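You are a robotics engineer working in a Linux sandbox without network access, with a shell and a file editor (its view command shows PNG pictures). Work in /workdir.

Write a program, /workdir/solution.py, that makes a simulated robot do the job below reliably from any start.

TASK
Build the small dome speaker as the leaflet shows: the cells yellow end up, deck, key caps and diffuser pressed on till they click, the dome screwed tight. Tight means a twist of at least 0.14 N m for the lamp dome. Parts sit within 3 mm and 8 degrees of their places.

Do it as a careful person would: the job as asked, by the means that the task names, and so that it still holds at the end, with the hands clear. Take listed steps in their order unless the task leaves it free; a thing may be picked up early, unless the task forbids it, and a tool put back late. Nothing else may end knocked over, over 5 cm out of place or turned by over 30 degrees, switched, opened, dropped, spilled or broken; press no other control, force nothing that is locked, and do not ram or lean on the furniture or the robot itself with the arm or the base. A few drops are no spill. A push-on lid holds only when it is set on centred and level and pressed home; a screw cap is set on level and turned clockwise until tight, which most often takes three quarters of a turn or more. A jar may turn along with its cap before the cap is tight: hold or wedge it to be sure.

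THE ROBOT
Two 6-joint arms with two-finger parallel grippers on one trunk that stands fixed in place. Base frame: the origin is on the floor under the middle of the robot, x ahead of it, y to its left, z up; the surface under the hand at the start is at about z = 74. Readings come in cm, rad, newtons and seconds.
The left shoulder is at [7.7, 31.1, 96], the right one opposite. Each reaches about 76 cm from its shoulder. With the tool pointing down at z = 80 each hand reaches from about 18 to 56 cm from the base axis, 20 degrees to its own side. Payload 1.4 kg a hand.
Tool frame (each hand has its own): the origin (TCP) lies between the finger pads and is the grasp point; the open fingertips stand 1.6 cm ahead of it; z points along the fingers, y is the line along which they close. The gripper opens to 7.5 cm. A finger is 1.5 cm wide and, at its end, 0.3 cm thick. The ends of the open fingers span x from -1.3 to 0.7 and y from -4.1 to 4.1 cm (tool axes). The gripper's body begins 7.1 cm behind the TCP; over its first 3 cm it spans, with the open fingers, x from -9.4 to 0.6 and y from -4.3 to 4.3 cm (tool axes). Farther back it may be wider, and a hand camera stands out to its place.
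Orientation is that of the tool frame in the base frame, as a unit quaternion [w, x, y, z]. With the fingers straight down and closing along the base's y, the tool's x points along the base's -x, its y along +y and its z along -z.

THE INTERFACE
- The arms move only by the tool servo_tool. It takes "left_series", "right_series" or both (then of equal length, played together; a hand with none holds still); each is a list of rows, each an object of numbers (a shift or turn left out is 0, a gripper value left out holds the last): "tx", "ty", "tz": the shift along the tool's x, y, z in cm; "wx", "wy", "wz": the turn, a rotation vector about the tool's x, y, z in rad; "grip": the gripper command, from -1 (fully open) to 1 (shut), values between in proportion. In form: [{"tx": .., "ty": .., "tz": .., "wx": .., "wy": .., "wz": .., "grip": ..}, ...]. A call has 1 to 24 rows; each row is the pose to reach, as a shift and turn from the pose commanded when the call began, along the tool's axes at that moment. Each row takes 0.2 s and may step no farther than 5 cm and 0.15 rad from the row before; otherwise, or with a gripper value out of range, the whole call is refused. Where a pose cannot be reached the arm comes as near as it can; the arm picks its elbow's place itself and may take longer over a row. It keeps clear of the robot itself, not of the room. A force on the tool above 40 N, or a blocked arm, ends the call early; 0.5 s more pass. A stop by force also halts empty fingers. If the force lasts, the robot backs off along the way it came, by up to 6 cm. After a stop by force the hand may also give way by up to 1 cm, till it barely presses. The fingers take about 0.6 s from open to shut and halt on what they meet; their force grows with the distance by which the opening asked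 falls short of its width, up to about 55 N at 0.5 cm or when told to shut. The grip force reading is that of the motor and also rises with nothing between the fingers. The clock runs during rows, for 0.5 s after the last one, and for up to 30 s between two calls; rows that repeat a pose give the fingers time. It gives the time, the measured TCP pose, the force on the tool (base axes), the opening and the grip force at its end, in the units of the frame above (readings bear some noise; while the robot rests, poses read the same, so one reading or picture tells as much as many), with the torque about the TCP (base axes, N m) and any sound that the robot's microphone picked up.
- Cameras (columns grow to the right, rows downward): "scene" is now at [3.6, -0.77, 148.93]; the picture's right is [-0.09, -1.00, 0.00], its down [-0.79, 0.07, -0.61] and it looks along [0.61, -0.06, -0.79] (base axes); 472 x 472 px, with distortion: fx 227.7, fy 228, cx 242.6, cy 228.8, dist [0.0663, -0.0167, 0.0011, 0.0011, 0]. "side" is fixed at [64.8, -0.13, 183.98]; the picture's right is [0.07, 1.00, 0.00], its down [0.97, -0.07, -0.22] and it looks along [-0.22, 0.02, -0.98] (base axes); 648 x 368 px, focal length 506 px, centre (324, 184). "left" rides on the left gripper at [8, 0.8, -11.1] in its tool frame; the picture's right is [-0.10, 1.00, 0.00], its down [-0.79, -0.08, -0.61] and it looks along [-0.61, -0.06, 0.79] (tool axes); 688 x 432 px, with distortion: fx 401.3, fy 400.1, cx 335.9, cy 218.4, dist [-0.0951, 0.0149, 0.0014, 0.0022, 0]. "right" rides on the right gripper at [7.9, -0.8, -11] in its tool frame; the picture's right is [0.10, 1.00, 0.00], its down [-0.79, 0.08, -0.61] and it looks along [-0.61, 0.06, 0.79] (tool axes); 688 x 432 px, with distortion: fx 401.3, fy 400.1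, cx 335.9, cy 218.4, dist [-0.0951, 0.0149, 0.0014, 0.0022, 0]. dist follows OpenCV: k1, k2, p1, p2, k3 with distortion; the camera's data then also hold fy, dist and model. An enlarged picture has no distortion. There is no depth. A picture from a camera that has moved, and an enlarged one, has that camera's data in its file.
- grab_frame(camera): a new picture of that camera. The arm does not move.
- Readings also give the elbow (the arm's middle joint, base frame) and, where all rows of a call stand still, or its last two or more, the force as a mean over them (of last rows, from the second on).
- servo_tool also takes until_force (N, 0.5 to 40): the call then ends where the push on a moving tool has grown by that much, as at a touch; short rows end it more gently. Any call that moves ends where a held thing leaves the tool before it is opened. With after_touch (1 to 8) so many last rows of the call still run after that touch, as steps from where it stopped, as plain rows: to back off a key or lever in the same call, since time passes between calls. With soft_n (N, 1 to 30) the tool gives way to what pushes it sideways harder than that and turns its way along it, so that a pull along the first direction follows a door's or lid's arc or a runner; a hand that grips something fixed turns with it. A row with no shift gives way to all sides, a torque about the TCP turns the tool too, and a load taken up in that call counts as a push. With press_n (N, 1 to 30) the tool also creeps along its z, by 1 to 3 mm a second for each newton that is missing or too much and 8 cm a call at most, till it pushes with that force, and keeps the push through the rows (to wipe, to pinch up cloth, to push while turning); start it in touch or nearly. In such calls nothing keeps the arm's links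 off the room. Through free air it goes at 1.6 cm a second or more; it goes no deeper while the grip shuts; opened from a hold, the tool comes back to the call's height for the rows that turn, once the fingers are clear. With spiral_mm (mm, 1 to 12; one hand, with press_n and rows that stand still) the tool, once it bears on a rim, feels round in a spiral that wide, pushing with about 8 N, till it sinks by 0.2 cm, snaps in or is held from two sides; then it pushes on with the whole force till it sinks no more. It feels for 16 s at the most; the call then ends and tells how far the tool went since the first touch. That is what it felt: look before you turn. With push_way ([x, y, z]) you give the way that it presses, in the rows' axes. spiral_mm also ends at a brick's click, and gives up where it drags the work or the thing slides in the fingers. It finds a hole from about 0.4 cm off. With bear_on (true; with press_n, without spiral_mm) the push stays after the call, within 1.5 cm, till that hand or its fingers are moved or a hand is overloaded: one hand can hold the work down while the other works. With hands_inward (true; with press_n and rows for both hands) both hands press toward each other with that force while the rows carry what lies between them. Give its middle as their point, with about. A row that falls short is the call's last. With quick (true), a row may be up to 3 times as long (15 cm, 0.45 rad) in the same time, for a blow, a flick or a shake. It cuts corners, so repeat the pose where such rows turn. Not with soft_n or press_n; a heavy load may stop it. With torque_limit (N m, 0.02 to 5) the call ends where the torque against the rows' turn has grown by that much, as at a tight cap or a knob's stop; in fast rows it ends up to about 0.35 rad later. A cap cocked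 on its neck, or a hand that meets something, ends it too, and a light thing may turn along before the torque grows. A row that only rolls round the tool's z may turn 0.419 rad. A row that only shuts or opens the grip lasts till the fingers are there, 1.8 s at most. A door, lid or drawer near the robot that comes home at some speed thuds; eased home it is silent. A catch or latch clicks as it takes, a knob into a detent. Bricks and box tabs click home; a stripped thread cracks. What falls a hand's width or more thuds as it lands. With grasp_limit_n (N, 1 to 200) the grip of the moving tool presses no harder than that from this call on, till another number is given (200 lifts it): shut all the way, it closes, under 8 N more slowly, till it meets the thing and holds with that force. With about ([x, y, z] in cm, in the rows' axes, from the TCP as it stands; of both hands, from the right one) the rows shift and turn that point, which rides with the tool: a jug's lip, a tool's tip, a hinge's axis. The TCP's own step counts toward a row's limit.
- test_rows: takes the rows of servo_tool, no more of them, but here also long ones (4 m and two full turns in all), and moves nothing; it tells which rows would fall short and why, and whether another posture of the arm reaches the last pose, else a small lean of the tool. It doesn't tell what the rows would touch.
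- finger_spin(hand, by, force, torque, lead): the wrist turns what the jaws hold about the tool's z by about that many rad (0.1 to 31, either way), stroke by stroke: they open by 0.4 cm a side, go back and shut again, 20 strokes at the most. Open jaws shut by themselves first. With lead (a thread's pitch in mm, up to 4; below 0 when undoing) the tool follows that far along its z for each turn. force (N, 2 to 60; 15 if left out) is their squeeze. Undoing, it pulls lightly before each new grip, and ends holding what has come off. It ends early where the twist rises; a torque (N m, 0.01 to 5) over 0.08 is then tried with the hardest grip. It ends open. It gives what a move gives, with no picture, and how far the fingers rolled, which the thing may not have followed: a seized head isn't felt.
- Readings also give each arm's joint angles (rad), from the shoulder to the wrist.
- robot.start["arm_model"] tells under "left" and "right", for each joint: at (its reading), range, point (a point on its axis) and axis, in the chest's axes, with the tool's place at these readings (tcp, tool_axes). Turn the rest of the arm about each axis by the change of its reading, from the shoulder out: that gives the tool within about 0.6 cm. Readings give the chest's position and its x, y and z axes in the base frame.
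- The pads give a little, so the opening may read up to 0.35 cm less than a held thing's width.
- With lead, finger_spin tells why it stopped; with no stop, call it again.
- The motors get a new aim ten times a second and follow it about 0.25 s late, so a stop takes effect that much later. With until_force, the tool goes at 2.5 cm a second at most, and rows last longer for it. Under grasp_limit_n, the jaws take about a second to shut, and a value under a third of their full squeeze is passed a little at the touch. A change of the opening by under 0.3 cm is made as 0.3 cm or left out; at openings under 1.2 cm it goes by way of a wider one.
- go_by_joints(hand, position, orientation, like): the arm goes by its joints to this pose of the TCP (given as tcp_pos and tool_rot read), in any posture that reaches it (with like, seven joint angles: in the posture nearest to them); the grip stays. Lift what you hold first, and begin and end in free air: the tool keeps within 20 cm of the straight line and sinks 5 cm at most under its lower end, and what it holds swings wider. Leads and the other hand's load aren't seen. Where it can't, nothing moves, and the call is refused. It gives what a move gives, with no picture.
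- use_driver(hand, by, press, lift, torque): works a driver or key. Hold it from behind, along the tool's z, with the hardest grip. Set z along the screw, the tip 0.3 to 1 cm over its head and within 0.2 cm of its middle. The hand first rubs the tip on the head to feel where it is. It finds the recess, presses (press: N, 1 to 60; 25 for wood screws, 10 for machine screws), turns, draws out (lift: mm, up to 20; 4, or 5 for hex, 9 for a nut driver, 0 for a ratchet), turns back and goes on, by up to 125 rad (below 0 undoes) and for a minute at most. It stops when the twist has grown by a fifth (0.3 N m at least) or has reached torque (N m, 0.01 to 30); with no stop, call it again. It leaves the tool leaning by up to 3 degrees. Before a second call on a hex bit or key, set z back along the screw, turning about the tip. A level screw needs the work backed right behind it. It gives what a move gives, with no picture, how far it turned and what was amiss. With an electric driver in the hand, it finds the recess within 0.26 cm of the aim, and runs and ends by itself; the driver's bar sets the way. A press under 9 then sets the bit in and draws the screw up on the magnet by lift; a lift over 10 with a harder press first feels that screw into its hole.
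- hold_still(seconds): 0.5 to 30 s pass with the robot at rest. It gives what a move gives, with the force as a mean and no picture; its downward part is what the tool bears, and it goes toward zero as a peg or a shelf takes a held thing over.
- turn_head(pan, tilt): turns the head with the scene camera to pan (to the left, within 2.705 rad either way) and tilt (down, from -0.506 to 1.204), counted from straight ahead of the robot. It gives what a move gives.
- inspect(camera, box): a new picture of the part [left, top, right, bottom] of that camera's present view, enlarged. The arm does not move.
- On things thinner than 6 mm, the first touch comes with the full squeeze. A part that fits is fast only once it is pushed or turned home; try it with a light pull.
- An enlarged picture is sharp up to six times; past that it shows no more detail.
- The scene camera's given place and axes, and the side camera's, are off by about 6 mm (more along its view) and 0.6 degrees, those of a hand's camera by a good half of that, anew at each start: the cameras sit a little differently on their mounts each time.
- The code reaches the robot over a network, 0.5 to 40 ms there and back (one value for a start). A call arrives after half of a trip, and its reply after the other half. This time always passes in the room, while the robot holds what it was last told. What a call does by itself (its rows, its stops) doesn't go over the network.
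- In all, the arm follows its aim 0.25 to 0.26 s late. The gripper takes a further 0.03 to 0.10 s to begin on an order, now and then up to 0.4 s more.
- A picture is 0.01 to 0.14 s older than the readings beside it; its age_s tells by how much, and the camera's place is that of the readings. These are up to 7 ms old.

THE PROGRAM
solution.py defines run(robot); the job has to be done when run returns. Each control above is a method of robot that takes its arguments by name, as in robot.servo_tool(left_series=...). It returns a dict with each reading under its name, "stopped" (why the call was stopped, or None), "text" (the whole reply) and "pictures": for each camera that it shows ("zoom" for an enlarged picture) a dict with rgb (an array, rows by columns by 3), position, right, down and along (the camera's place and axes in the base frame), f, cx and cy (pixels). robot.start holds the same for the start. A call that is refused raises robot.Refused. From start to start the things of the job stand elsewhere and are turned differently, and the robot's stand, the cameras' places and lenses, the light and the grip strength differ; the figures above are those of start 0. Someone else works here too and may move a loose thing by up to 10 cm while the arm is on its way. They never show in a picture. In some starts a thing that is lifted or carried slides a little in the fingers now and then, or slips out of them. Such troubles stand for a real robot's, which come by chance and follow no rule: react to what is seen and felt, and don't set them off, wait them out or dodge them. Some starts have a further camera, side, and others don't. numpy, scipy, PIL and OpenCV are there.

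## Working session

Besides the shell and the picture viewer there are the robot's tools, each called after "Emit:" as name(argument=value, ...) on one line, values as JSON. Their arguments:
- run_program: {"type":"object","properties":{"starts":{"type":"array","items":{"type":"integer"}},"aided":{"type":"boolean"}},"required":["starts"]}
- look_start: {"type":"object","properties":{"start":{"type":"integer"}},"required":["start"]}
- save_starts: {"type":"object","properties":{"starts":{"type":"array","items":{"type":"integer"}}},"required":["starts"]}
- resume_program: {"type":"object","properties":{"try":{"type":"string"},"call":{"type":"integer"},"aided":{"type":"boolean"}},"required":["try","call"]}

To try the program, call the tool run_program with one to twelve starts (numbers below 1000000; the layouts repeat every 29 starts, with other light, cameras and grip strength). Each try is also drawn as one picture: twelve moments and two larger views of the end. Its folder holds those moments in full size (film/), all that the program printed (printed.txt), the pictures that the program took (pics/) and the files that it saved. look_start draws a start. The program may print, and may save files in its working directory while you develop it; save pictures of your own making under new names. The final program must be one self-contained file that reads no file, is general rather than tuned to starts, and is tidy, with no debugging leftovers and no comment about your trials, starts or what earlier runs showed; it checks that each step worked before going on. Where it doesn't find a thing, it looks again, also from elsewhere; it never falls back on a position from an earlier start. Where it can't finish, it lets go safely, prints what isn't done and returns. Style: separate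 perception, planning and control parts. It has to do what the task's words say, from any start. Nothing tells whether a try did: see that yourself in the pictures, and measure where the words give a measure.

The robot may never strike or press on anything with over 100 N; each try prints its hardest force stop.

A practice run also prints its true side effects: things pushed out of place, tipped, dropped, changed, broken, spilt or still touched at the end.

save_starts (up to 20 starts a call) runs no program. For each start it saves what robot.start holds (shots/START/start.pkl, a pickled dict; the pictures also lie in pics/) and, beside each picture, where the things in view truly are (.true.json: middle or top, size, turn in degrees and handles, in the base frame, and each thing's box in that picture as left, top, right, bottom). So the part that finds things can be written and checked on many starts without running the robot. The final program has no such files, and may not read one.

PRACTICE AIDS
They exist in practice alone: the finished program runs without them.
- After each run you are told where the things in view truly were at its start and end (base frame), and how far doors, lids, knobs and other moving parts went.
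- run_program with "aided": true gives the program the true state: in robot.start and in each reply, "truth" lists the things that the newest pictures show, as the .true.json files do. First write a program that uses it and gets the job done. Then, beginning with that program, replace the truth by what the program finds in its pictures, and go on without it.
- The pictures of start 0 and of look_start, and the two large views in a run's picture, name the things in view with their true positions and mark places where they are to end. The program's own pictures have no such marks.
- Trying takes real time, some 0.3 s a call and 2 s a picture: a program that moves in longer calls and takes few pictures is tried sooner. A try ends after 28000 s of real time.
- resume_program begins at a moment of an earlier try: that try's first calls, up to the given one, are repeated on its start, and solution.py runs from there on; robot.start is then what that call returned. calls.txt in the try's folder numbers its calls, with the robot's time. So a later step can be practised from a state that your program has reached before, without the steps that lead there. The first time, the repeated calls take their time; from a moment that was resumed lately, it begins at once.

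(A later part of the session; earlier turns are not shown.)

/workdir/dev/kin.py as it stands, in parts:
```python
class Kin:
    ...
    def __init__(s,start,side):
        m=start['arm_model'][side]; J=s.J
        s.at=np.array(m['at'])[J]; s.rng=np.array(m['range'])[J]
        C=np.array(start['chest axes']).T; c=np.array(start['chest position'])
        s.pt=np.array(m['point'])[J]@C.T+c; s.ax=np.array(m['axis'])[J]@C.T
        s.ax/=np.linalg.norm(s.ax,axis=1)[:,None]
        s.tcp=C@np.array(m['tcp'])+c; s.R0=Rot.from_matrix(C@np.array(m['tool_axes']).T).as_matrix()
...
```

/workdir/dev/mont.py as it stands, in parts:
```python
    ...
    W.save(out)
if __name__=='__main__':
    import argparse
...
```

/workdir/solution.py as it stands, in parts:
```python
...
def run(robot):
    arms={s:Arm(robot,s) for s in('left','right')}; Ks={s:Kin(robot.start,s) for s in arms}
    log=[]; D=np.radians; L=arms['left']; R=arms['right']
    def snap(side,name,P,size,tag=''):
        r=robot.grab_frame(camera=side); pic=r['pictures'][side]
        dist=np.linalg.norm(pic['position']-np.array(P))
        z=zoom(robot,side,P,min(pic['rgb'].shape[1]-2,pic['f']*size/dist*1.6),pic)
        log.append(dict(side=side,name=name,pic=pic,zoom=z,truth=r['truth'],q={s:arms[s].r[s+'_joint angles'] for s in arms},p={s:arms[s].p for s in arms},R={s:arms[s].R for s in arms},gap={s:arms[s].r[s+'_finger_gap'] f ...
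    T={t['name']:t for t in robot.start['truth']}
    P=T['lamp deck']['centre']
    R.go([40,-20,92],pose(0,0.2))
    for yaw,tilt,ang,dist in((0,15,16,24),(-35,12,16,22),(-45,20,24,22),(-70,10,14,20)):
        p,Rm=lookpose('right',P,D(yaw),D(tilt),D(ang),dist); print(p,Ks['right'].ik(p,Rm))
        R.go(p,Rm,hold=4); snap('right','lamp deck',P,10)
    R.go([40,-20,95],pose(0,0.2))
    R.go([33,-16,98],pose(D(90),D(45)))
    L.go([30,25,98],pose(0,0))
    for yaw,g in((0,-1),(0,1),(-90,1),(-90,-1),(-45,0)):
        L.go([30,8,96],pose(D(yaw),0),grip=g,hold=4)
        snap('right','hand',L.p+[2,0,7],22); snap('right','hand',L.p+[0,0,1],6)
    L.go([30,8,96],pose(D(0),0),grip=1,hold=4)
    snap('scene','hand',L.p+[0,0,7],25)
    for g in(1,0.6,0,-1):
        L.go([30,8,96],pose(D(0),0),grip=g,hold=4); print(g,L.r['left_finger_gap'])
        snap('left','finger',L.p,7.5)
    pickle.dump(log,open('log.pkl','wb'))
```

View /tmp/a.png

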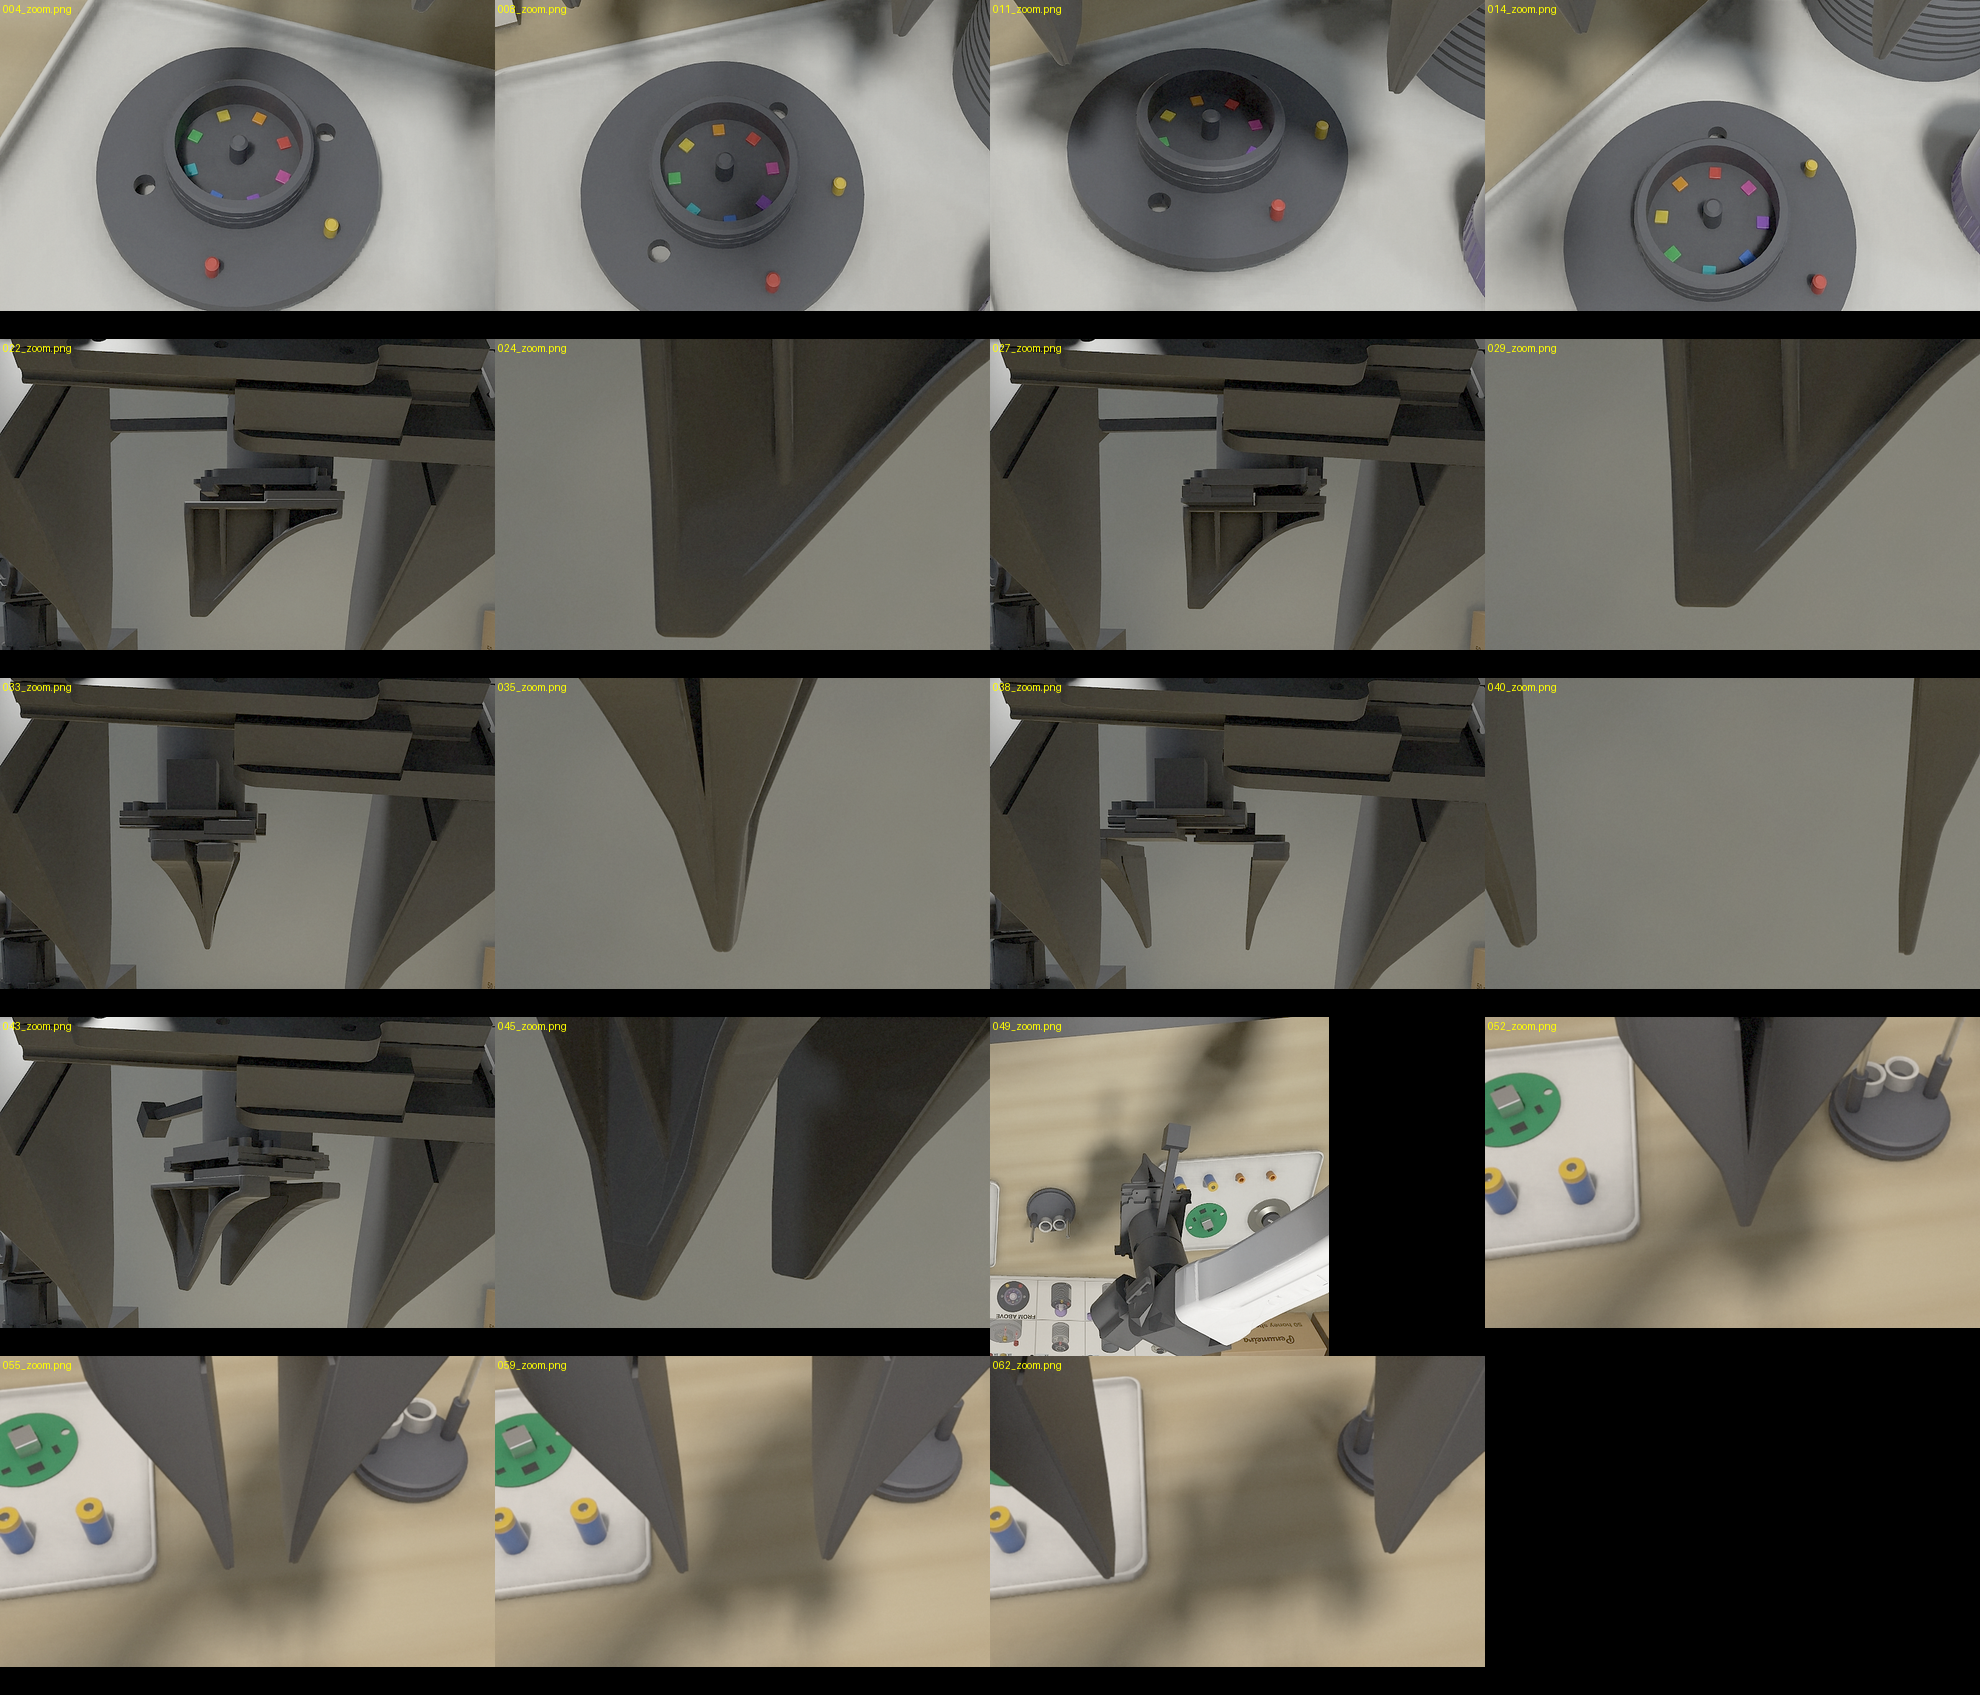

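```bash
mkdir -p /workdir/src; cd /workdir; cat > src/00_head.py <<'E'
"""Builds the small dome speaker of the leaflet with two arms.

The file has five parts: geometry helpers, the shapes of the parts, perception,
motion planning and arm control, and the assembly itself.
Lengths are in cm, angles in rad, poses are 4 x 4 matrices.
"""
import cv2
import numpy as np
from scipy.spatial import ConvexHull
from scipy.spatial.transform import Rotation

DEG = np.pi / 180


# ======================================================================
# Geometry helpers
# ======================================================================

def rot(vector):
    return Rotation.from_rotvec(np.asarray(vector, float)).as_matrix()


def rotvec(matrix):
    return Rotation.from_matrix(matrix).as_rotvec()


def pose(position=(0, 0, 0), rotation=None):
    out = np.eye(4)
    out[:3, 3] = position
    if rotation is not None:
        out[:3, :3] = rotation
    return out


def upright(x, y, z, yaw=0.0):
    return pose((x, y, z), rot((0, 0, yaw)))


def inverse(frame):
    return pose(-frame[:3, :3].T @ frame[:3, 3], frame[:3, :3].T)


def apply(frame, points):
    return np.asarray(points, float) @ frame[:3, :3].T + frame[:3, 3]


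def shifted(frame, shift):
    """The frame moved along the axes of its parent."""
    return pose(frame[:3, 3] + shift, frame[:3, :3])


def nudged(frame, step):
    """The frame shifted (step[:3]) and turned (step[3:]) along its own axes."""
    return frame @ pose(step[:3], rot(step[3:]))


def difference(frame, other):
    """The step that nudges frame into other."""
    between = inverse(frame) @ other
    return np.r_[between[:3, 3], rotvec(between[:3, :3])]


def unit(vectors):
    vectors = np.asarray(vectors, float)
    return vectors / (np.linalg.norm(vectors, axis=-1, keepdims=True) + 1e-12)


def wrap(angle):
    return (angle + np.pi) % (2 * np.pi) - np.pi


def yaw_of(frame):
    return float(np.arctan2(frame[1, 0] - frame[0, 1], frame[0, 0] + frame[1, 1]))


def lean_of(frame):
    return float(np.arccos(np.clip(frame[2, 2], -1, 1)))


def turn_between(a, b):
    """The shortest rotation that takes direction a to direction b."""
    a, b = unit(a), unit(b)
    axis = np.cross(a, b)
    return rot(unit(axis) * np.arctan2(np.linalg.norm(axis), a @ b))
E
cat > src/10_shape.py <<'E'


# ======================================================================
# Shapes
# ======================================================================

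# Rough looks of the materials (RGB); "any" is a surface of unknown look.
COLOURS = {
    "any": (128, 128, 128), "dark": (48, 50, 58), "black": (24, 24, 26), "slate": (72, 75, 88),
    "white": (190, 188, 180), "steel": (150, 145, 130), "zinc": (105, 100, 85),
    "green": (25, 105, 58), "blue": (35, 70, 140), "yellow": (175, 135, 25),
    "orange": (150, 75, 20), "red": (150, 30, 25), "purple": (95, 70, 140),
    "cyan": (30, 140, 160), "lime": (45, 165, 75), "pink": (170, 55, 135),
    "finger": (45, 43, 42), "ground": (150, 140, 120),
}
COLOUR_ID = {name: index for index, name in enumerate(COLOURS)}
UNKNOWN, GROUND = COLOUR_ID["any"], COLOUR_ID["ground"]


class Shape:
    """A rigid thing made of turned profiles and convex blocks, in its own frame."""

    def __init__(self):
        self.cones = []    # cx, cy, r0, z0, r1, z1, colour, drilled, weight
        self.rings = []    # cx, cy, r, z, outward r, outward z, weight
        self.blocks = []   # (planes, colour)
        self.lines = []    # (start, end, outward direction, weight)
        self.holes = []    # cx, cy, r

    def turned(self, profile, at=(0, 0), drilled=False, weight=1.0):
        """Adds a body of revolution.

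        The profile lists (r, z, colour up to the next point[, weight of the edge]) and
        runs outward along the bottom, up the outside and inward along the top.
        """
        points = np.array([p[:2] for p in profile], float)
        steps = np.diff(points, axis=0)
        normals = unit(np.c_[steps[:, 1], -steps[:, 0]])
        for i in range(len(steps)):
            self.cones.append((*at, *points[i], *points[i + 1], COLOUR_ID[profile[i][2]], drilled, weight))
        for i, (r, z) in enumerate(points):
            outward = unit(normals[max(i - 1, 0)] + normals[min(i, len(steps) - 1)])
            ring_weight = weight * (profile[i][3] if len(profile[i]) > 3 else 1.0)
            if r > 0 and ring_weight > 0:
                self.rings.append((*at, r, z, *outward, ring_weight))
        return self

    def hole(self, at, radius, bottom, top, colour):
        self.holes.append((*at, radius))
        return self.turned([(radius, top, colour), (radius, bottom, colour, 0.5)], at)

    def block(self, corners, colour, edges=(), weight=1.0):
        corners = np.asarray(corners, float)
        planes = np.unique(np.round(ConvexHull(corners).equations, 5), axis=0)
        self.blocks.append((planes, COLOUR_ID[colour]))
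        for i, j in edges:
            middle = (corners[i] + corners[j]) / 2
            touching = np.abs(planes[:, :3] @ middle + planes[:, 3]) < 1e-3
            if touching.any():
                self.lines.append((corners[i], corners[j], unit(planes[touching, :3].sum(0)), weight))
        return self

    def box(self, at, half, bottom, top, colour, weight=1.0):
        corners = [(at[0] + sx * half[0], at[1] + sy * half[1], z)
                   for z in (top, bottom) for sx, sy in ((1, 1), (-1, 1), (-1, -1), (1, -1))]
        edges = [(i, (i + 1) % 4) for i in range(4)]
        if top - bottom > 0.3:
            edges += [(i, i + 4) for i in range(4)] + [(i + 4, (i + 1) % 4 + 4) for i in range(4)]
        return self.block(corners, colour, edges, weight)

    def cast(self, eye, rays):
        """For rays eye + t * ray: the t of the first hit (inf for none) and the colour there."""
        best = np.full(len(rays), np.inf)
        colour = np.full(len(rays), GROUND)
        if self.cones:
            hits, colours = self._cast_cones(eye, rays)
            first = hits.argmin(1)
            best = hits[np.arange(len(rays)), first]
            colour = np.where(np.isfinite(best), colours[first], GROUND)
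        for planes, block_colour in self.blocks:
            slope = rays @ planes[:, :3].T
            slope = np.where(np.abs(slope) < 1e-9, 1e-9, slope)
            t = -(planes[:, :3] @ eye + planes[:, 3]) / slope
            enter = np.where(slope < 0, t, -np.inf).max(1)
            leave = np.where(slope > 0, t, np.inf).min(1)
            hit = (enter < leave) & (enter > 0) & (enter < best)
            best = np.where(hit, enter, best)
            colour = np.where(hit, block_colour, colour)
        return best, colour

    def _cast_cones(self, eye, rays):
        cx, cy, r0, z0, r1, z1, colours, drilled, _ = np.array(self.cones, float).T
        dx, dy, dz = (rays[:, i:i + 1] for i in range(3))
        ox, oy, flat = eye[0] - cx, eye[1] - cy, np.abs(z1 - z0) < 1e-6
        slope = (r1 - r0) / np.where(flat, 1.0, z1 - z0)
        radius = r0 + slope * (eye[2] - z0)
        a = dx * dx + dy * dy - (slope * dz) ** 2
        b = ox * dx + oy * dy - radius * slope * dz
        c = ox * ox + oy * oy - radius * radius
        hits = np.full(a.shape, np.inf)
        with np.errstate(invalid="ignore", divide="ignore"):
            root = np.sqrt(b * b - a * c)
            for sign in (-1, 1):
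                t = np.where(flat, (z0 - eye[2]) / dz, (-b + sign * root) / a)
                z, r = eye[2] + t * dz, np.hypot(ox + t * dx, oy + t * dy)
                inside = np.where(flat, (r - r0) * (r - r1) <= 0, (z - z0) * (z - z1) <= 0) & (t > 0)
                for hx, hy, hr in self.holes:
                    inside &= (drilled == 0) | (np.hypot(eye[0] + t * dx - hx, eye[1] + t * dy - hy) > hr)
                hits = np.where(inside & (t < hits), t, hits)
        return hits, colours.astype(int)

    def edges(self, eye, spacing):
        """Samples of all edges and outlines seen from eye, hidden ones included.

        Returns points, directions along the edge, outward directions, weights and edge numbers.
        """
        runs = []
        for cx, cy, r, z, out_r, out_z, weight in self.rings:
            count = int(np.clip(2 * np.pi * r / spacing, 10, 160))
            angle = np.arange(count) * 2 * np.pi / count
            c, s, one = np.cos(angle), np.sin(angle), np.ones(count)
            runs.append((np.c_[cx + r * c, cy + r * s, z * one], np.c_[-s, c, 0 * one],
                         np.c_[out_r * c, out_r * s, out_z * one], weight * one))
        for start, end, outward, weight in self.lines + self._outlines(eye):
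            count = int(np.clip(np.linalg.norm(end - start) / spacing, 1, 60))
            share = (np.arange(count)[:, None] + 0.5) / count
            runs.append((start + share * (end - start), np.tile(unit(end - start), (count, 1)),
                         np.tile(outward, (count, 1)), np.full(count, weight)))
        numbers = np.concatenate([np.full(len(run[0]), i) for i, run in enumerate(runs)])
        return (*(np.concatenate(column) for column in zip(*runs)), numbers)

    def _outlines(self, eye):
        lines = []
        for cx, cy, r0, z0, r1, z1, _, _, weight in self.cones:
            if z1 - z0 < 0.12 or weight == 0:
                continue
            out_r, out_z = unit((z1 - z0, r0 - r1))
            cosine = (r0 - out_z * (eye[2] - z0) / out_r) / (np.hypot(eye[0] - cx, eye[1] - cy) + 1e-9)
            if abs(cosine) >= 1:
                continue
            for sign in (-1, 1):
                angle = np.arctan2(eye[1] - cy, eye[0] - cx) + sign * np.arccos(cosine)
                c, s = np.cos(angle), np.sin(angle)
                lines.append((np.array([cx + r0 * c, cy + r0 * s, z0]), np.array([cx + r1 * c, cy + r1 * s, z1]),
                              np.array([out_r * c, out_r * s, out_z]), weight))
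        return lines
E
cat > src/20_view.py <<'E'


# ======================================================================
# Perception
# ======================================================================

def tone(rgb):
    """Log brightness and two colour contrasts, which shadows hardly change."""
    r, g, b = np.moveaxis(np.log(np.asarray(rgb, np.float32) + 10), -1, 0)
    return np.stack([(r + g + b) / 3, 1.3 * (r - g), 1.0 * ((r + g) / 2 - b)], -1).astype(np.float32)


TONES = tone(list(COLOURS.values()))


class View:
    """One picture with its lens; frame is the camera's pose in the base frame as it is read."""

    def __init__(self, picture):
        self.rgb = picture["rgb"]
        self.height, self.width = self.rgb.shape[:2]
        self.focal = np.array([picture["f"], picture.get("fy", picture["f"])], float)
        self.centre = np.array([picture["cx"], picture["cy"]], float) - 0.5
        self.dist = np.array(picture.get("dist", np.zeros(5)), float)
        axes = np.c_[picture["right"], picture["down"], picture["along"]]
        self.frame = pose(picture["position"], rot(rotvec(axes)))
        self._blurred = {}

    def project(self, points):
        """Pixels of points given in the camera's frame."""
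        points = np.asarray(points, float)
        depth = np.maximum(points[..., 2], 0.1)
        x, y = np.clip(points[..., 0] / depth, -2, 2), np.clip(points[..., 1] / depth, -2, 2)
        k1, k2, p1, p2, k3 = self.dist
        r2 = np.minimum(x * x + y * y, 2.5)
        gain = 1 + r2 * (k1 + r2 * (k2 + r2 * k3))
        bent = np.stack([x * gain + 2 * p1 * x * y + p2 * (r2 + 2 * x * x),
                         y * gain + p1 * (r2 + 2 * y * y) + 2 * p2 * x * y], -1)
        return bent * self.focal + self.centre

    def rays(self, pixels):
        """Directions in the camera's frame, scaled to unit depth."""
        pixels = np.asarray(pixels, float)
        rays = np.ones(pixels.shape[:-1] + (3,))
        rays[..., :2] = (pixels - self.centre) / self.focal
        for _ in range(6 if self.dist.any() else 0):
            rays[..., :2] += (pixels - self.project(rays)) / self.focal
        return rays

    def contains(self, pixels, margin=3):
        return ((pixels >= margin) & (pixels <= np.array([self.width, self.height]) - 1 - margin)).all(-1)

    def tones(self, blur):
        if blur not in self._blurred:
            self._blurred[blur] = tone(cv2.GaussianBlur(self.rgb.astype(np.float32), (0, 0), blur))
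        return self._blurred[blur]

    def sample(self, pixels, blur):
        flat = pixels.reshape(len(pixels), -1, 2).astype(np.float32)
        values = cv2.remap(self.tones(blur), flat, None, cv2.INTER_LINEAR, borderMode=cv2.BORDER_REPLICATE)
        return values.reshape(pixels.shape[:-1] + (3,))


def cast_scene(bodies, rays):
    """First hits of camera rays among (shape, pose in the camera's frame) pairs."""
    best, colour = np.full(len(rays), np.inf), np.full(len(rays), GROUND)
    for shape, frame in bodies:
        t, found = shape.cast(inverse(frame)[:3, 3], rays @ frame[:3, :3])
        colour = np.where(t < best, found, colour)
        best = np.minimum(t, best)
    return best, colour


class Outline:
    """The edges of a shape that a view should show, with the contrast expected across each."""

    def __init__(self, view, shape, frame, others=(), spacing=7.0):
        self.view = view
        pixel = max(frame[2, 3], 5.0) / view.focal[0]
        points, along, outward, weights, numbers = shape.edges(inverse(frame)[:3, 3], spacing * pixel)
        bodies = [(shape, frame), *others]
        placed = apply(frame, points)
        keep = (placed[:, 2] > 2) & view.contains(view.project(placed))
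        keep[keep] = cast_scene(bodies, apply(frame, points + 0.012 * outward)[keep])[0] > 0.998
        self.points, self.along = points[keep], along[keep]
        self.weights, self.numbers = weights[keep], numbers[keep]
        self.count = len(self.points)
        if not self.count:
            return
        pixels, normals = self.place(frame)
        sides = [cast_scene(bodies, view.rays(pixels + s * 1.5 * normals)) for s in (-1, 1)]
        (depth_a, colour_a), (depth_b, colour_b) = sides
        contrast = TONES[colour_b] - TONES[colour_a]
        size = np.linalg.norm(contrast, axis=1)
        known = (colour_a != UNKNOWN) & (colour_b != UNKNOWN) & (size > 0.4)
        self.contrast = unit(contrast) * known[:, None]
        step = np.abs(np.minimum(depth_a, 1e3) - np.minimum(depth_b, 1e3)) > 0.25 + 6 * pixel
        self.weights = self.weights * np.where(known, 1.0, np.where(step | (colour_a != colour_b), 0.6, 0.3))

    def place(self, frame):
        """Pixels of the samples and the edge normals there."""
        pixels = self.view.project(apply(frame, self.points))
        tangents = unit(self.view.project(apply(frame, self.points + 0.01 * self.along)) - pixels)
        return pixels, np.c_[tangents[:, 1], -tangents[:, 0]]

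    def response(self, gradients):
        """How well tone gradients (samples x ... x 3) match the expected contrasts."""
        contrast = self.contrast.reshape((self.count,) + (1,) * (gradients.ndim - 2) + (3,))
        size = np.linalg.norm(gradients, axis=-1)
        signed = np.maximum((gradients * contrast).sum(-1), 0.25 * size)
        return np.where(contrast.any(-1), signed, size)

    def profiles(self, frame, reach, blur):
        """Edge strength along each normal, averaged over a short stretch of the edge."""
        pixels, normals = self.place(frame)
        stride = max(1.0, 0.7 * blur)
        count = int(np.ceil(reach / stride)) + 2
        offsets = np.arange(-count, count + 1) * stride
        tangents = np.c_[-normals[:, 1], normals[:, 0]]
        grid = (pixels[:, None, None] + offsets[None, :, None, None] * normals[:, None, None]
                + np.array([-2.0, 0.0, 2.0])[None, None, :, None] * tangents[:, None, None])
        values = self.view.sample(grid, blur).mean(2)
        gradients = (values[:, 2:] - values[:, :-2]) * np.hypot(blur, 1.0) / stride
        return offsets[1:-1], self.response(gradients) * self.view.contains(grid[:, 1:-1, 1], 1)

    def matches(self, frame, reach, blur):
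        """For each sample the offset of the likeliest edge along its normal and a trust in it."""
        offsets, strength = self.profiles(frame, reach, blur)
        left, middle, right = strength[:, :-2], strength[:, 1:-1], strength[:, 2:]
        merit = middle / (middle + 0.25) * np.exp(-0.5 * (offsets[1:-1] / (0.7 * reach)) ** 2)
        merit = merit * ((middle >= left) & (middle > right))
        rows, best = np.arange(self.count), merit.argmax(1)
        a, b, c = left[rows, best], middle[rows, best], right[rows, best]
        fraction = np.clip(0.5 * (a - c) / np.minimum(a - 2 * b + c, -1e-6), -0.5, 0.5)
        trust = b * b / (b * b + 0.1 ** 2) * (merit[rows, best] > 0)
        return offsets[1:-1][best] + fraction * (offsets[1] - offsets[0]), trust

    def slopes(self, frame):
        """Motion of each sample along its normal per step of the shape along its own axes."""
        pixels, normals = self.place(frame)
        moved = [self.view.project(apply(nudged(frame, 1e-4 * step), self.points)) for step in np.eye(6)]
        return np.stack([((m - pixels) * normals).sum(1) for m in moved], 1) / 1e-4
E
cat > dev/tk.py <<'E'
import glob,pickle,os,sys,json
import numpy as np
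np.set_printoptions(precision=3, suppress=True, linewidth=170)
def load(*names):
    for n in names: exec(compile(open(n).read(),n,'exec'),globals())
load('/workdir/src/00_head.py','/workdir/src/10_shape.py','/workdir/src/20_view.py')
from PIL import Image
def draw(view,items,gam=0.55,scale=2,res=None):
    im=(255*(view.rgb/255.)**gam).astype(np.uint8); im=cv2.resize(im,None,fx=scale,fy=scale,interpolation=cv2.INTER_CUBIC)
    for k,(o,fr) in enumerate(items):
        if not o.count: continue
        px,n=o.place(fr); off,tr=o.matches(fr,3,1.0)
        for p,a,t in zip(px,off,tr):
            c=(0,255,0) if abs(a)<1.0 and t>0.3 else (255,0,0)
            cv2.circle(im,tuple(np.round(((p+0.5)*scale-0.5)*16).astype(int)),20,c,-1,cv2.LINE_AA,4)
    return im
def sheet(ims,cols,out='/tmp/a.png',rot=True):
    h=max(i.shape[0] for i in ims); w=max(i.shape[1] for i in ims)
    W=np.zeros((h*((len(ims)+cols-1)//cols),w*cols,3),np.uint8)
    for k,i in enumerate(ims):
        if rot: i=i[::-1,::-1]
        W[(k//cols)*h:(k//cols)*h+i.shape[0],(k%cols)*w:(k%cols)*w+i.shape[1]]=i
    Image.fromarray(W).save(out)
def tpose(t):
    return upright(t['centre'][0],t['centre'][1],t['foot_top_z'][0],t['yaw']*DEG)
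E
cat > dev/dims.py <<'E'
from tk import *
def foot(d):
    s=Shape().turned([(0,0,'dark'),(4.7,0,'dark',0.5),(4.7,d['h1'],'dark'),(d['rs'],d['h1'],'dark'),(d['rs'],d['h2']-d['ch'],'dark'),(d['rs']-d['ch2'],d['h2'],'dark'),(0,d['h2'],'dark')])
    for x in(-1,1):
        s.turned([(d['rt'],d['h2'],'dark'),(d['rt'],d['ht'],'dark'),(d['rp'],d['ht'],'steel'),(d['rp'],d['hp']-d['cp'],'any'),(d['rq'],d['hp'],'any'),(0,d['hp'],'any')],(x*d['px'],0))
        s.turned([(d['ro'],d['h2'],'white'),(d['ro'],d['hc'],'white'),(d['ri']+d['cc'],d['hc'],'white'),(d['ri'],d['hc']-d['cd'],'any'),(d['ri'],d['h2'],'dark')],(x*d['ux'],-d['uy']))
    return s
def board(d):
    t=d['t']; s=Shape().turned([(0,0,'green'),(4,0,'green',0.5),(4,t,'green'),(0,t,'green')],drilled=True)
    for x in(-1,1): s.hole((x*d['px'],0),d['rh'],0,t,'green')
    s.box((0,0),(d['cx'],d['cy']),t,d['h'],'steel')
    for k in 'abcd': s.box((d[k+'x'],d[k+'y']) if k!='c' else (d['ex'],d['ey']),(d[k+'w'],d[k+'h']),t,t+d['tc'],'black')
    return s
def driver(d):
    t=d['t']; s=Shape().turned([(0,0,'zinc'),(4,0,'zinc',0.5),(4,t,'zinc'),(d['r1'],t,'any'),(d['r2'],d['h1'],'black'),(d['rm'],d['h1'],'black'),(d['rm'],d['h']-d['c'],'black'),(d['rm']-d['c'],d['h'],'black'),(0,d['h'],'black')],drilled=True)
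    for x in(-1,1): s.hole((x*d['px'],0),d['rh'],0,t,'zinc')
    return s
def cell(d):
    r=d['r'];return Shape().turned([(0,0,'blue'),(r,0,'blue'),(r,d['hb'],'yellow'),(r,d['h'],'yellow'),(d['rn'],d['h'],'any'),(d['rn'],d['hn'],'any'),(0,d['hn'],'any')])
def spacer(d):
    r=d['r'];h=d['h'];return Shape().turned([(d['ri'],0,'orange'),(r,0,'orange'),(r,h,'orange'),(d['ri']+d['c'],h,'orange'),(d['ri'],h-d['c2'],'orange'),(d['ri'],0,'orange',0)])
def cap(d):
    r=d['r'];h=d['h'];return Shape().turned([(0,0,'red'),(r,0,'red'),(r,h-d['c'],'red'),(r-d['c2'],h,'red'),(0,h,'red')])
def diffuser(d):
    r=d['r'];h=d['h'];return Shape().turned([(0,0,'white'),(r,0,'white'),(r,d['h1'],'white',0.3),(d['r1'],h,'white'),(0,h,'white')])
def grille(d):
    r=d['r'];h=d['h'];return Shape().turned([(d['ri'],0,'slate'),(r,0,'slate'),(r,h,'slate'),(d['ri'],h,'slate'),(d['ri'],0,'slate',0)])
def deck(d):
    t=d['t']; s=Shape().turned([(0,0,'dark'),(d['rl'],0,'dark',0.3),(d['rl'],d['t0'],'dark',0),(4.7,d['t0'],'dark'),(4.7,t,'dark'),(d['rn'],t,'dark'),(d['rn'],d['h']-d['c'],'dark'),(d['rn']-d['c'],d['h'],'dark'),(d['ri'],d['h'],'dark'),(d['ri'],t,'dark'),(d['rq'],t,'dark'),(d['rq'],d['hq']-d['cq'],'dark'),(d['rq']-d['cq'],d['hq'],'dark'),(0,d['hq'],'dark')],drilled=True)
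    for x,c in((-1,'red'),(1,'yellow')):
        s.hole((x*d['px'],0),d['rh'],0,t,'dark')
        s.turned([(d['rs'],t,c),(d['rs'],d['hs']-d['cs'],c),(d['rs']-d['cs'],d['hs'],c),(0,d['hs'],c)],(x*d['sx'],-d['sy']))
    for k,c in enumerate(['red','orange','yellow','lime','cyan','blue','purple','pink']):
        s.box((d['rL']*np.cos(k*np.pi/4),d['rL']*np.sin(k*np.pi/4)),(d['wl'],d['wl']),t,t+d['hl'],c)
    return s
def dome(d):
    r=d['r'];h=d['h'];R=d['R']
    pr=[(0,0,'purple'),(r,0,'purple'),(r,d['hk'],'purple',0.3),(R,d['hk'],'purple',0)]+[(R*np.cos(a),h-d['b']+d['b']*np.sin(a),'purple',0) for a in np.linspace(0,np.pi/2,14)]
    return Shape().turned(pr)
M={'speaker foot':(foot,dict(h1=.6,rs=4.33,h2=1.4,ch=.2,ch2=.2,rt=.55,ht=5.0,rp=.28,hp=10.5,cp=.15,rq=.14,px=3.1,ro=1.27,hc=2.9,ri=.93,cc=.12,cd=.12,ux=1.3,uy=2.0)),
 'circuit board':(board,dict(t=.2,px=3.1,rh=.35,cx=.9,cy=.9,h=1.5,tc=.1,ax=0,ay=-2.4,aw=.6,ah=.5,bx=-2.1,by=-1.5,bw=.35,bh=.25,ex=2.0,ey=-1.6,cw=.25,ch=.45,dx=0,dy=2.4,dw=.45,dh=.3)),
 'speaker driver':(driver,dict(t=.3,r1=2.5,r2=1.6,h1=1.0,rm=1.7,h=2.0,c=.1,px=3.1,rh=.35)),
 'battery cell':(cell,dict(r=.88,hb=2.7,h=3.4,rn=.33,hn=3.5)),
 'spacer sleeve':(spacer,dict(r=.65,h=1.6,ri=.33,c=.1,c2=.1)),
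 'power key cap':(cap,dict(r=.6,h=1.1,c=.1,c2=.1)),
 'light diffuser':(diffuser,dict(r=1.1,h=3.8,h1=2.6,r1=.6)),
 'grille sleeve':(grille,dict(r=4.7,h=9,ri=4.4)),
 'lamp deck':(deck,dict(t=.9,t0=.4,rl=4.3,rn=2.35,h=2.1,c=.08,ri=2.0,rq=.28,hq=1.8,cq=.08,px=3.1,rh=.35,rs=.2,hs=1.5,cs=.06,sx=2.0,sy=3.1,rL=1.6,wl=.18,hl=.08)),
 'lamp dome':(dome,dict(r=2.75,h=6.4,R=2.7,hk=1.2,b=2.7))}
def shift_search(v,shape,fr,R=90,blur=3.0):
    o=Outline(v,shape,fr,spacing=12); px,n=o.place(fr)
    g=np.arange(-R,R+1,3.); sh=np.stack(np.meshgrid(g,g),-1).reshape(-1,2)
    P=px[:,None]+sh[None]
    G=(v.sample(P+n[:,None]*2,blur)-v.sample(P-n[:,None]*2,blur))*blur/2
    r=o.response(G); sc=(r/(r+0.2)*o.weights[:,None]).sum(0)
    s=sh[sc.argmax()]; c=fr[:3,3]; a=v.rays(v.project(c)+s)
    return pose(rotation=turn_between(c,a))@fr
def joint(name,obs,fix=(),sched=((14,3.),(10,2.),(8,2.),(5,1.5),(5,1.5),(4,1.),(3,1.),(3,1.),(2,1.),(2,1.),(2,1.)),sd=0.1):
    fn,d0=M[name]; d=dict(d0); keys=[k for k in d if k not in fix]; n=len(obs); K=len(keys)
    frs=[f for v,f in obs]; f0=list(frs)
    for it,(reach,blur) in enumerate(sched):
        sh=fn(d); N=6*n+K; H=np.zeros((N,N)); b=np.zeros(N)
        for i,(v,_) in enumerate(obs):
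            fr=frs[i]; o=Outline(v,sh,fr,spacing=5); off,tr=o.matches(fr,reach,blur); J=np.zeros((o.count,N)); J[:,6*i:6*i+6]=o.slopes(fr)
            if it>=2:
                px,nn=o.place(fr); eye=inverse(fr)[:3,3]; sp=5*max(fr[2,3],5)/v.focal[0]
                base=sh.edges(eye,sp); 
                from scipy.spatial import cKDTree
                idx=cKDTree(np.c_[base[0],base[4]]).query(np.c_[o.points,o.numbers])[1]
                for k,key in enumerate(keys):
                    for eps in(1e-5,-1e-5):
                        e=fn({**d,key:d[key]+eps}).edges(eye,sp)
                        if len(e[0])==len(base[0]): break
                    else: continue
                    J[:,6*n+k]=((v.project(apply(fr,e[0][idx]))-px)*nn).sum(1)/eps
            w=o.weights*tr/(1+(off/(0.3*reach))**2)**2
            H+=J.T@(J*w[:,None]); b+=J.T@(w*off)
            W=1/np.array([2,2,2,.05,.05,.05])**2; sl=slice(6*i,6*i+6); H[sl,sl]+=np.diag(W); b[sl]+=W*difference(fr,f0[i])
        for k,key in enumerate(keys): H[6*n+k,6*n+k]+=1/sd**2; b[6*n+k]+=(d0[key]-d[key])/sd**2
        x=np.linalg.solve(H,b)
        frs=[nudged(frs[i],x[6*i:6*i+6]) for i in range(n)]
        for k,key in enumerate(keys): d[key]+=x[6*n+k]
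    s=np.sqrt(np.diag(np.linalg.inv(H)))[6*n:]
    print(name,' '.join('%s=%.3f(%.3f)'%(k,d[k],e) for k,e in zip(keys,s)))
    return fn(d),frs
if __name__=='__main__':
    log=pickle.load(open('../runs/006_start0/log.pkl','rb'))+pickle.load(open('../runs/007_start0/log.pkl','rb'))
    name=sys.argv[1]; obs=[]; Ts=[]
    for k,e in enumerate(log):
        if e['name']!=name or k==10: continue
        v=View(e['zoom']); t=[t for t in e['truth'] if t['name']==name]
        cands=[inverse(v.frame)@tpose(x) for x in t]; j=np.argmin([np.linalg.norm(v.project(c[:3,3])-[344,216]) for c in cands])
        fr=shift_search(v,M[name][0](M[name][1]),cands[j],R=150); obs.append((v,fr)); Ts.append(tpose(t[j]))
    sh,frs=joint(name,obs,fix=sys.argv[2:])
    for (v,_),fr,T in zip(obs,frs,Ts):
        W=v.frame@fr; print(W[:3,3]-T[:3,3],rotvec(W[:3,:3]@T[:3,:3].T)/DEG)
    sheet([draw(v,[(Outline(v,sh,fr),fr)],scale=1.4) for (v,_),fr in zip(obs,frs)],2)
E
cd dev; time python3 dims.py 'speaker foot'
```

```text
speaker foot h1=0.550(0.021) rs=4.380(0.008) h2=1.528(0.019) ch=0.329(0.013) ch2=0.227(0.011) rt=0.574(0.003) ht=5.186(0.021) rp=0.291(0.003) hp=10.573(0.038) cp=0.134(0.036) rq=0.158(0.032) px=3.192(0.006) ro=1.270(0.005) hc=2.935(0.021) ri=0.904(0.008) cc=0.110(0.014) cd=0.116(0.011) ux=1.342(0.005) uy=1.975(0.011)
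[0.821 1.521 0.704] [ 1.846 -1.913  1.454]
[0.732 1.63  0.86 ] [ 1.94  -3.322  1.213]
[0.278 0.986 0.741] [ 2.063 -3.366  0.956]
real	0m4.188s
user	0m5.458s
sys	0m0.568s
```

View /tmp/a.png

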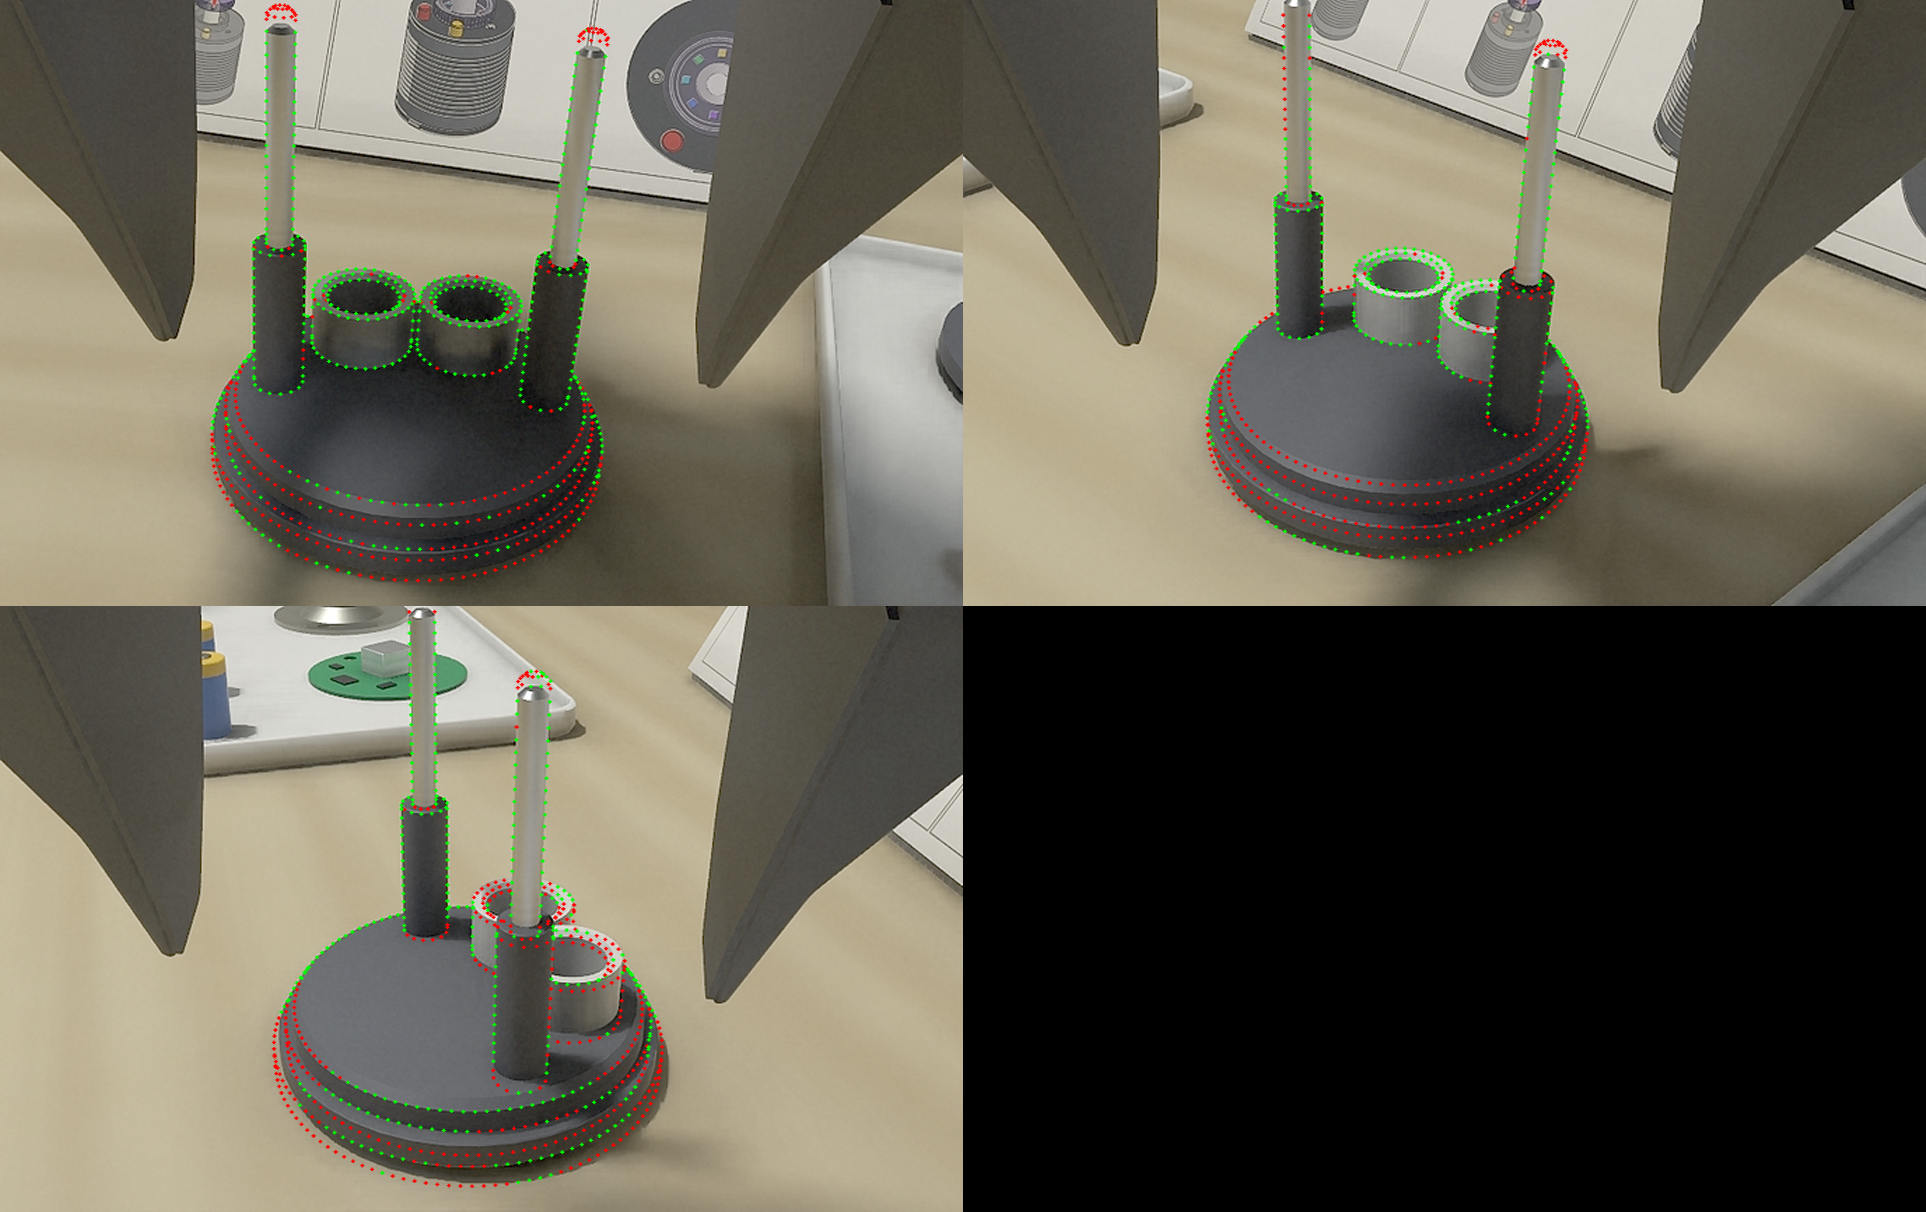

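```bash
cd /workdir/dev; python3 - <<'E'
import re
s=open('dims.py').read()
s=s.replace("dict(h1=.6,rs=4.33,h2=1.4,ch=.2,ch2=.2,rt=.55,ht=5.0,rp=.28,hp=10.5,cp=.15,rq=.14,px=3.1,ro=1.27,hc=2.9,ri=.93,cc=.12,cd=.12,ux=1.3,uy=2.0)","dict(h1=.6,rs=4.35,h2=1.4,ch=.2,ch2=.2,rt=.6,ht=5.2,rp=.3,hp=10.5,cp=.15,rq=.15,px=3.3,ro=1.31,hc=2.9,ri=.93,cc=.12,cd=.12,ux=1.38,uy=2.03)")
s=s.replace("px=3.1","px=3.3").replace("sched=((14,3.),","sched=((24,4.),(18,3.),(14,3.),(14,3.),").replace("it>=2","it>=5")
open('dims.py','w').write(s)
E
python3 dims.py 'speaker foot'; cp /tmp/a.png /tmp/b.png;  python3 dims.py 'lamp deck'
```

```text
speaker foot h1=0.657(0.015) rs=4.363(0.007) h2=1.485(0.015) ch=0.255(0.011) ch2=0.168(0.009) rt=0.576(0.003) ht=5.170(0.018) rp=0.293(0.003) hp=10.492(0.035) cp=0.252(0.035) rq=0.184(0.031) px=3.232(0.004) ro=1.293(0.005) hc=2.883(0.017) ri=0.917(0.009) cc=0.074(0.015) cd=0.097(0.012) ux=1.357(0.005) uy=2.016(0.011)
[1.011 1.541 0.621] [ 1.804 -1.264  1.446]
[0.852 1.707 0.801] [ 3.525 -3.848  2.965]
[0.282 0.994 0.752] [ 1.514 -3.232  0.745]
lamp deck t=0.983(0.043) t0=0.330(0.044) rl=4.300(0.100) rn=2.454(0.002) h=2.081(0.043) c=0.105(0.003) ri=2.095(0.002) rq=0.292(0.006) hq=1.816(0.045) cq=0.023(0.010) px=3.217(0.011) rh=0.342(0.008) rs=0.201(0.003) hs=1.498(0.045) cs=0.003(0.008) sx=1.911(0.004) sy=3.288(0.005) rL=1.655(0.004) wl=0.222(0.003) hl=0.057(0.008)
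[ 1.541  0.433 -0.274] [ 0.527 -2.621  1.352]
[ 1.405 -0.068 -0.464] [ 0.668 -2.698  1.341]
[ 1.298  0.161 -0.182] [ 0.822 -2.579  2.031]
[ 0.981 -0.437 -0.499] [ 0.665 -2.676  1.158]
```

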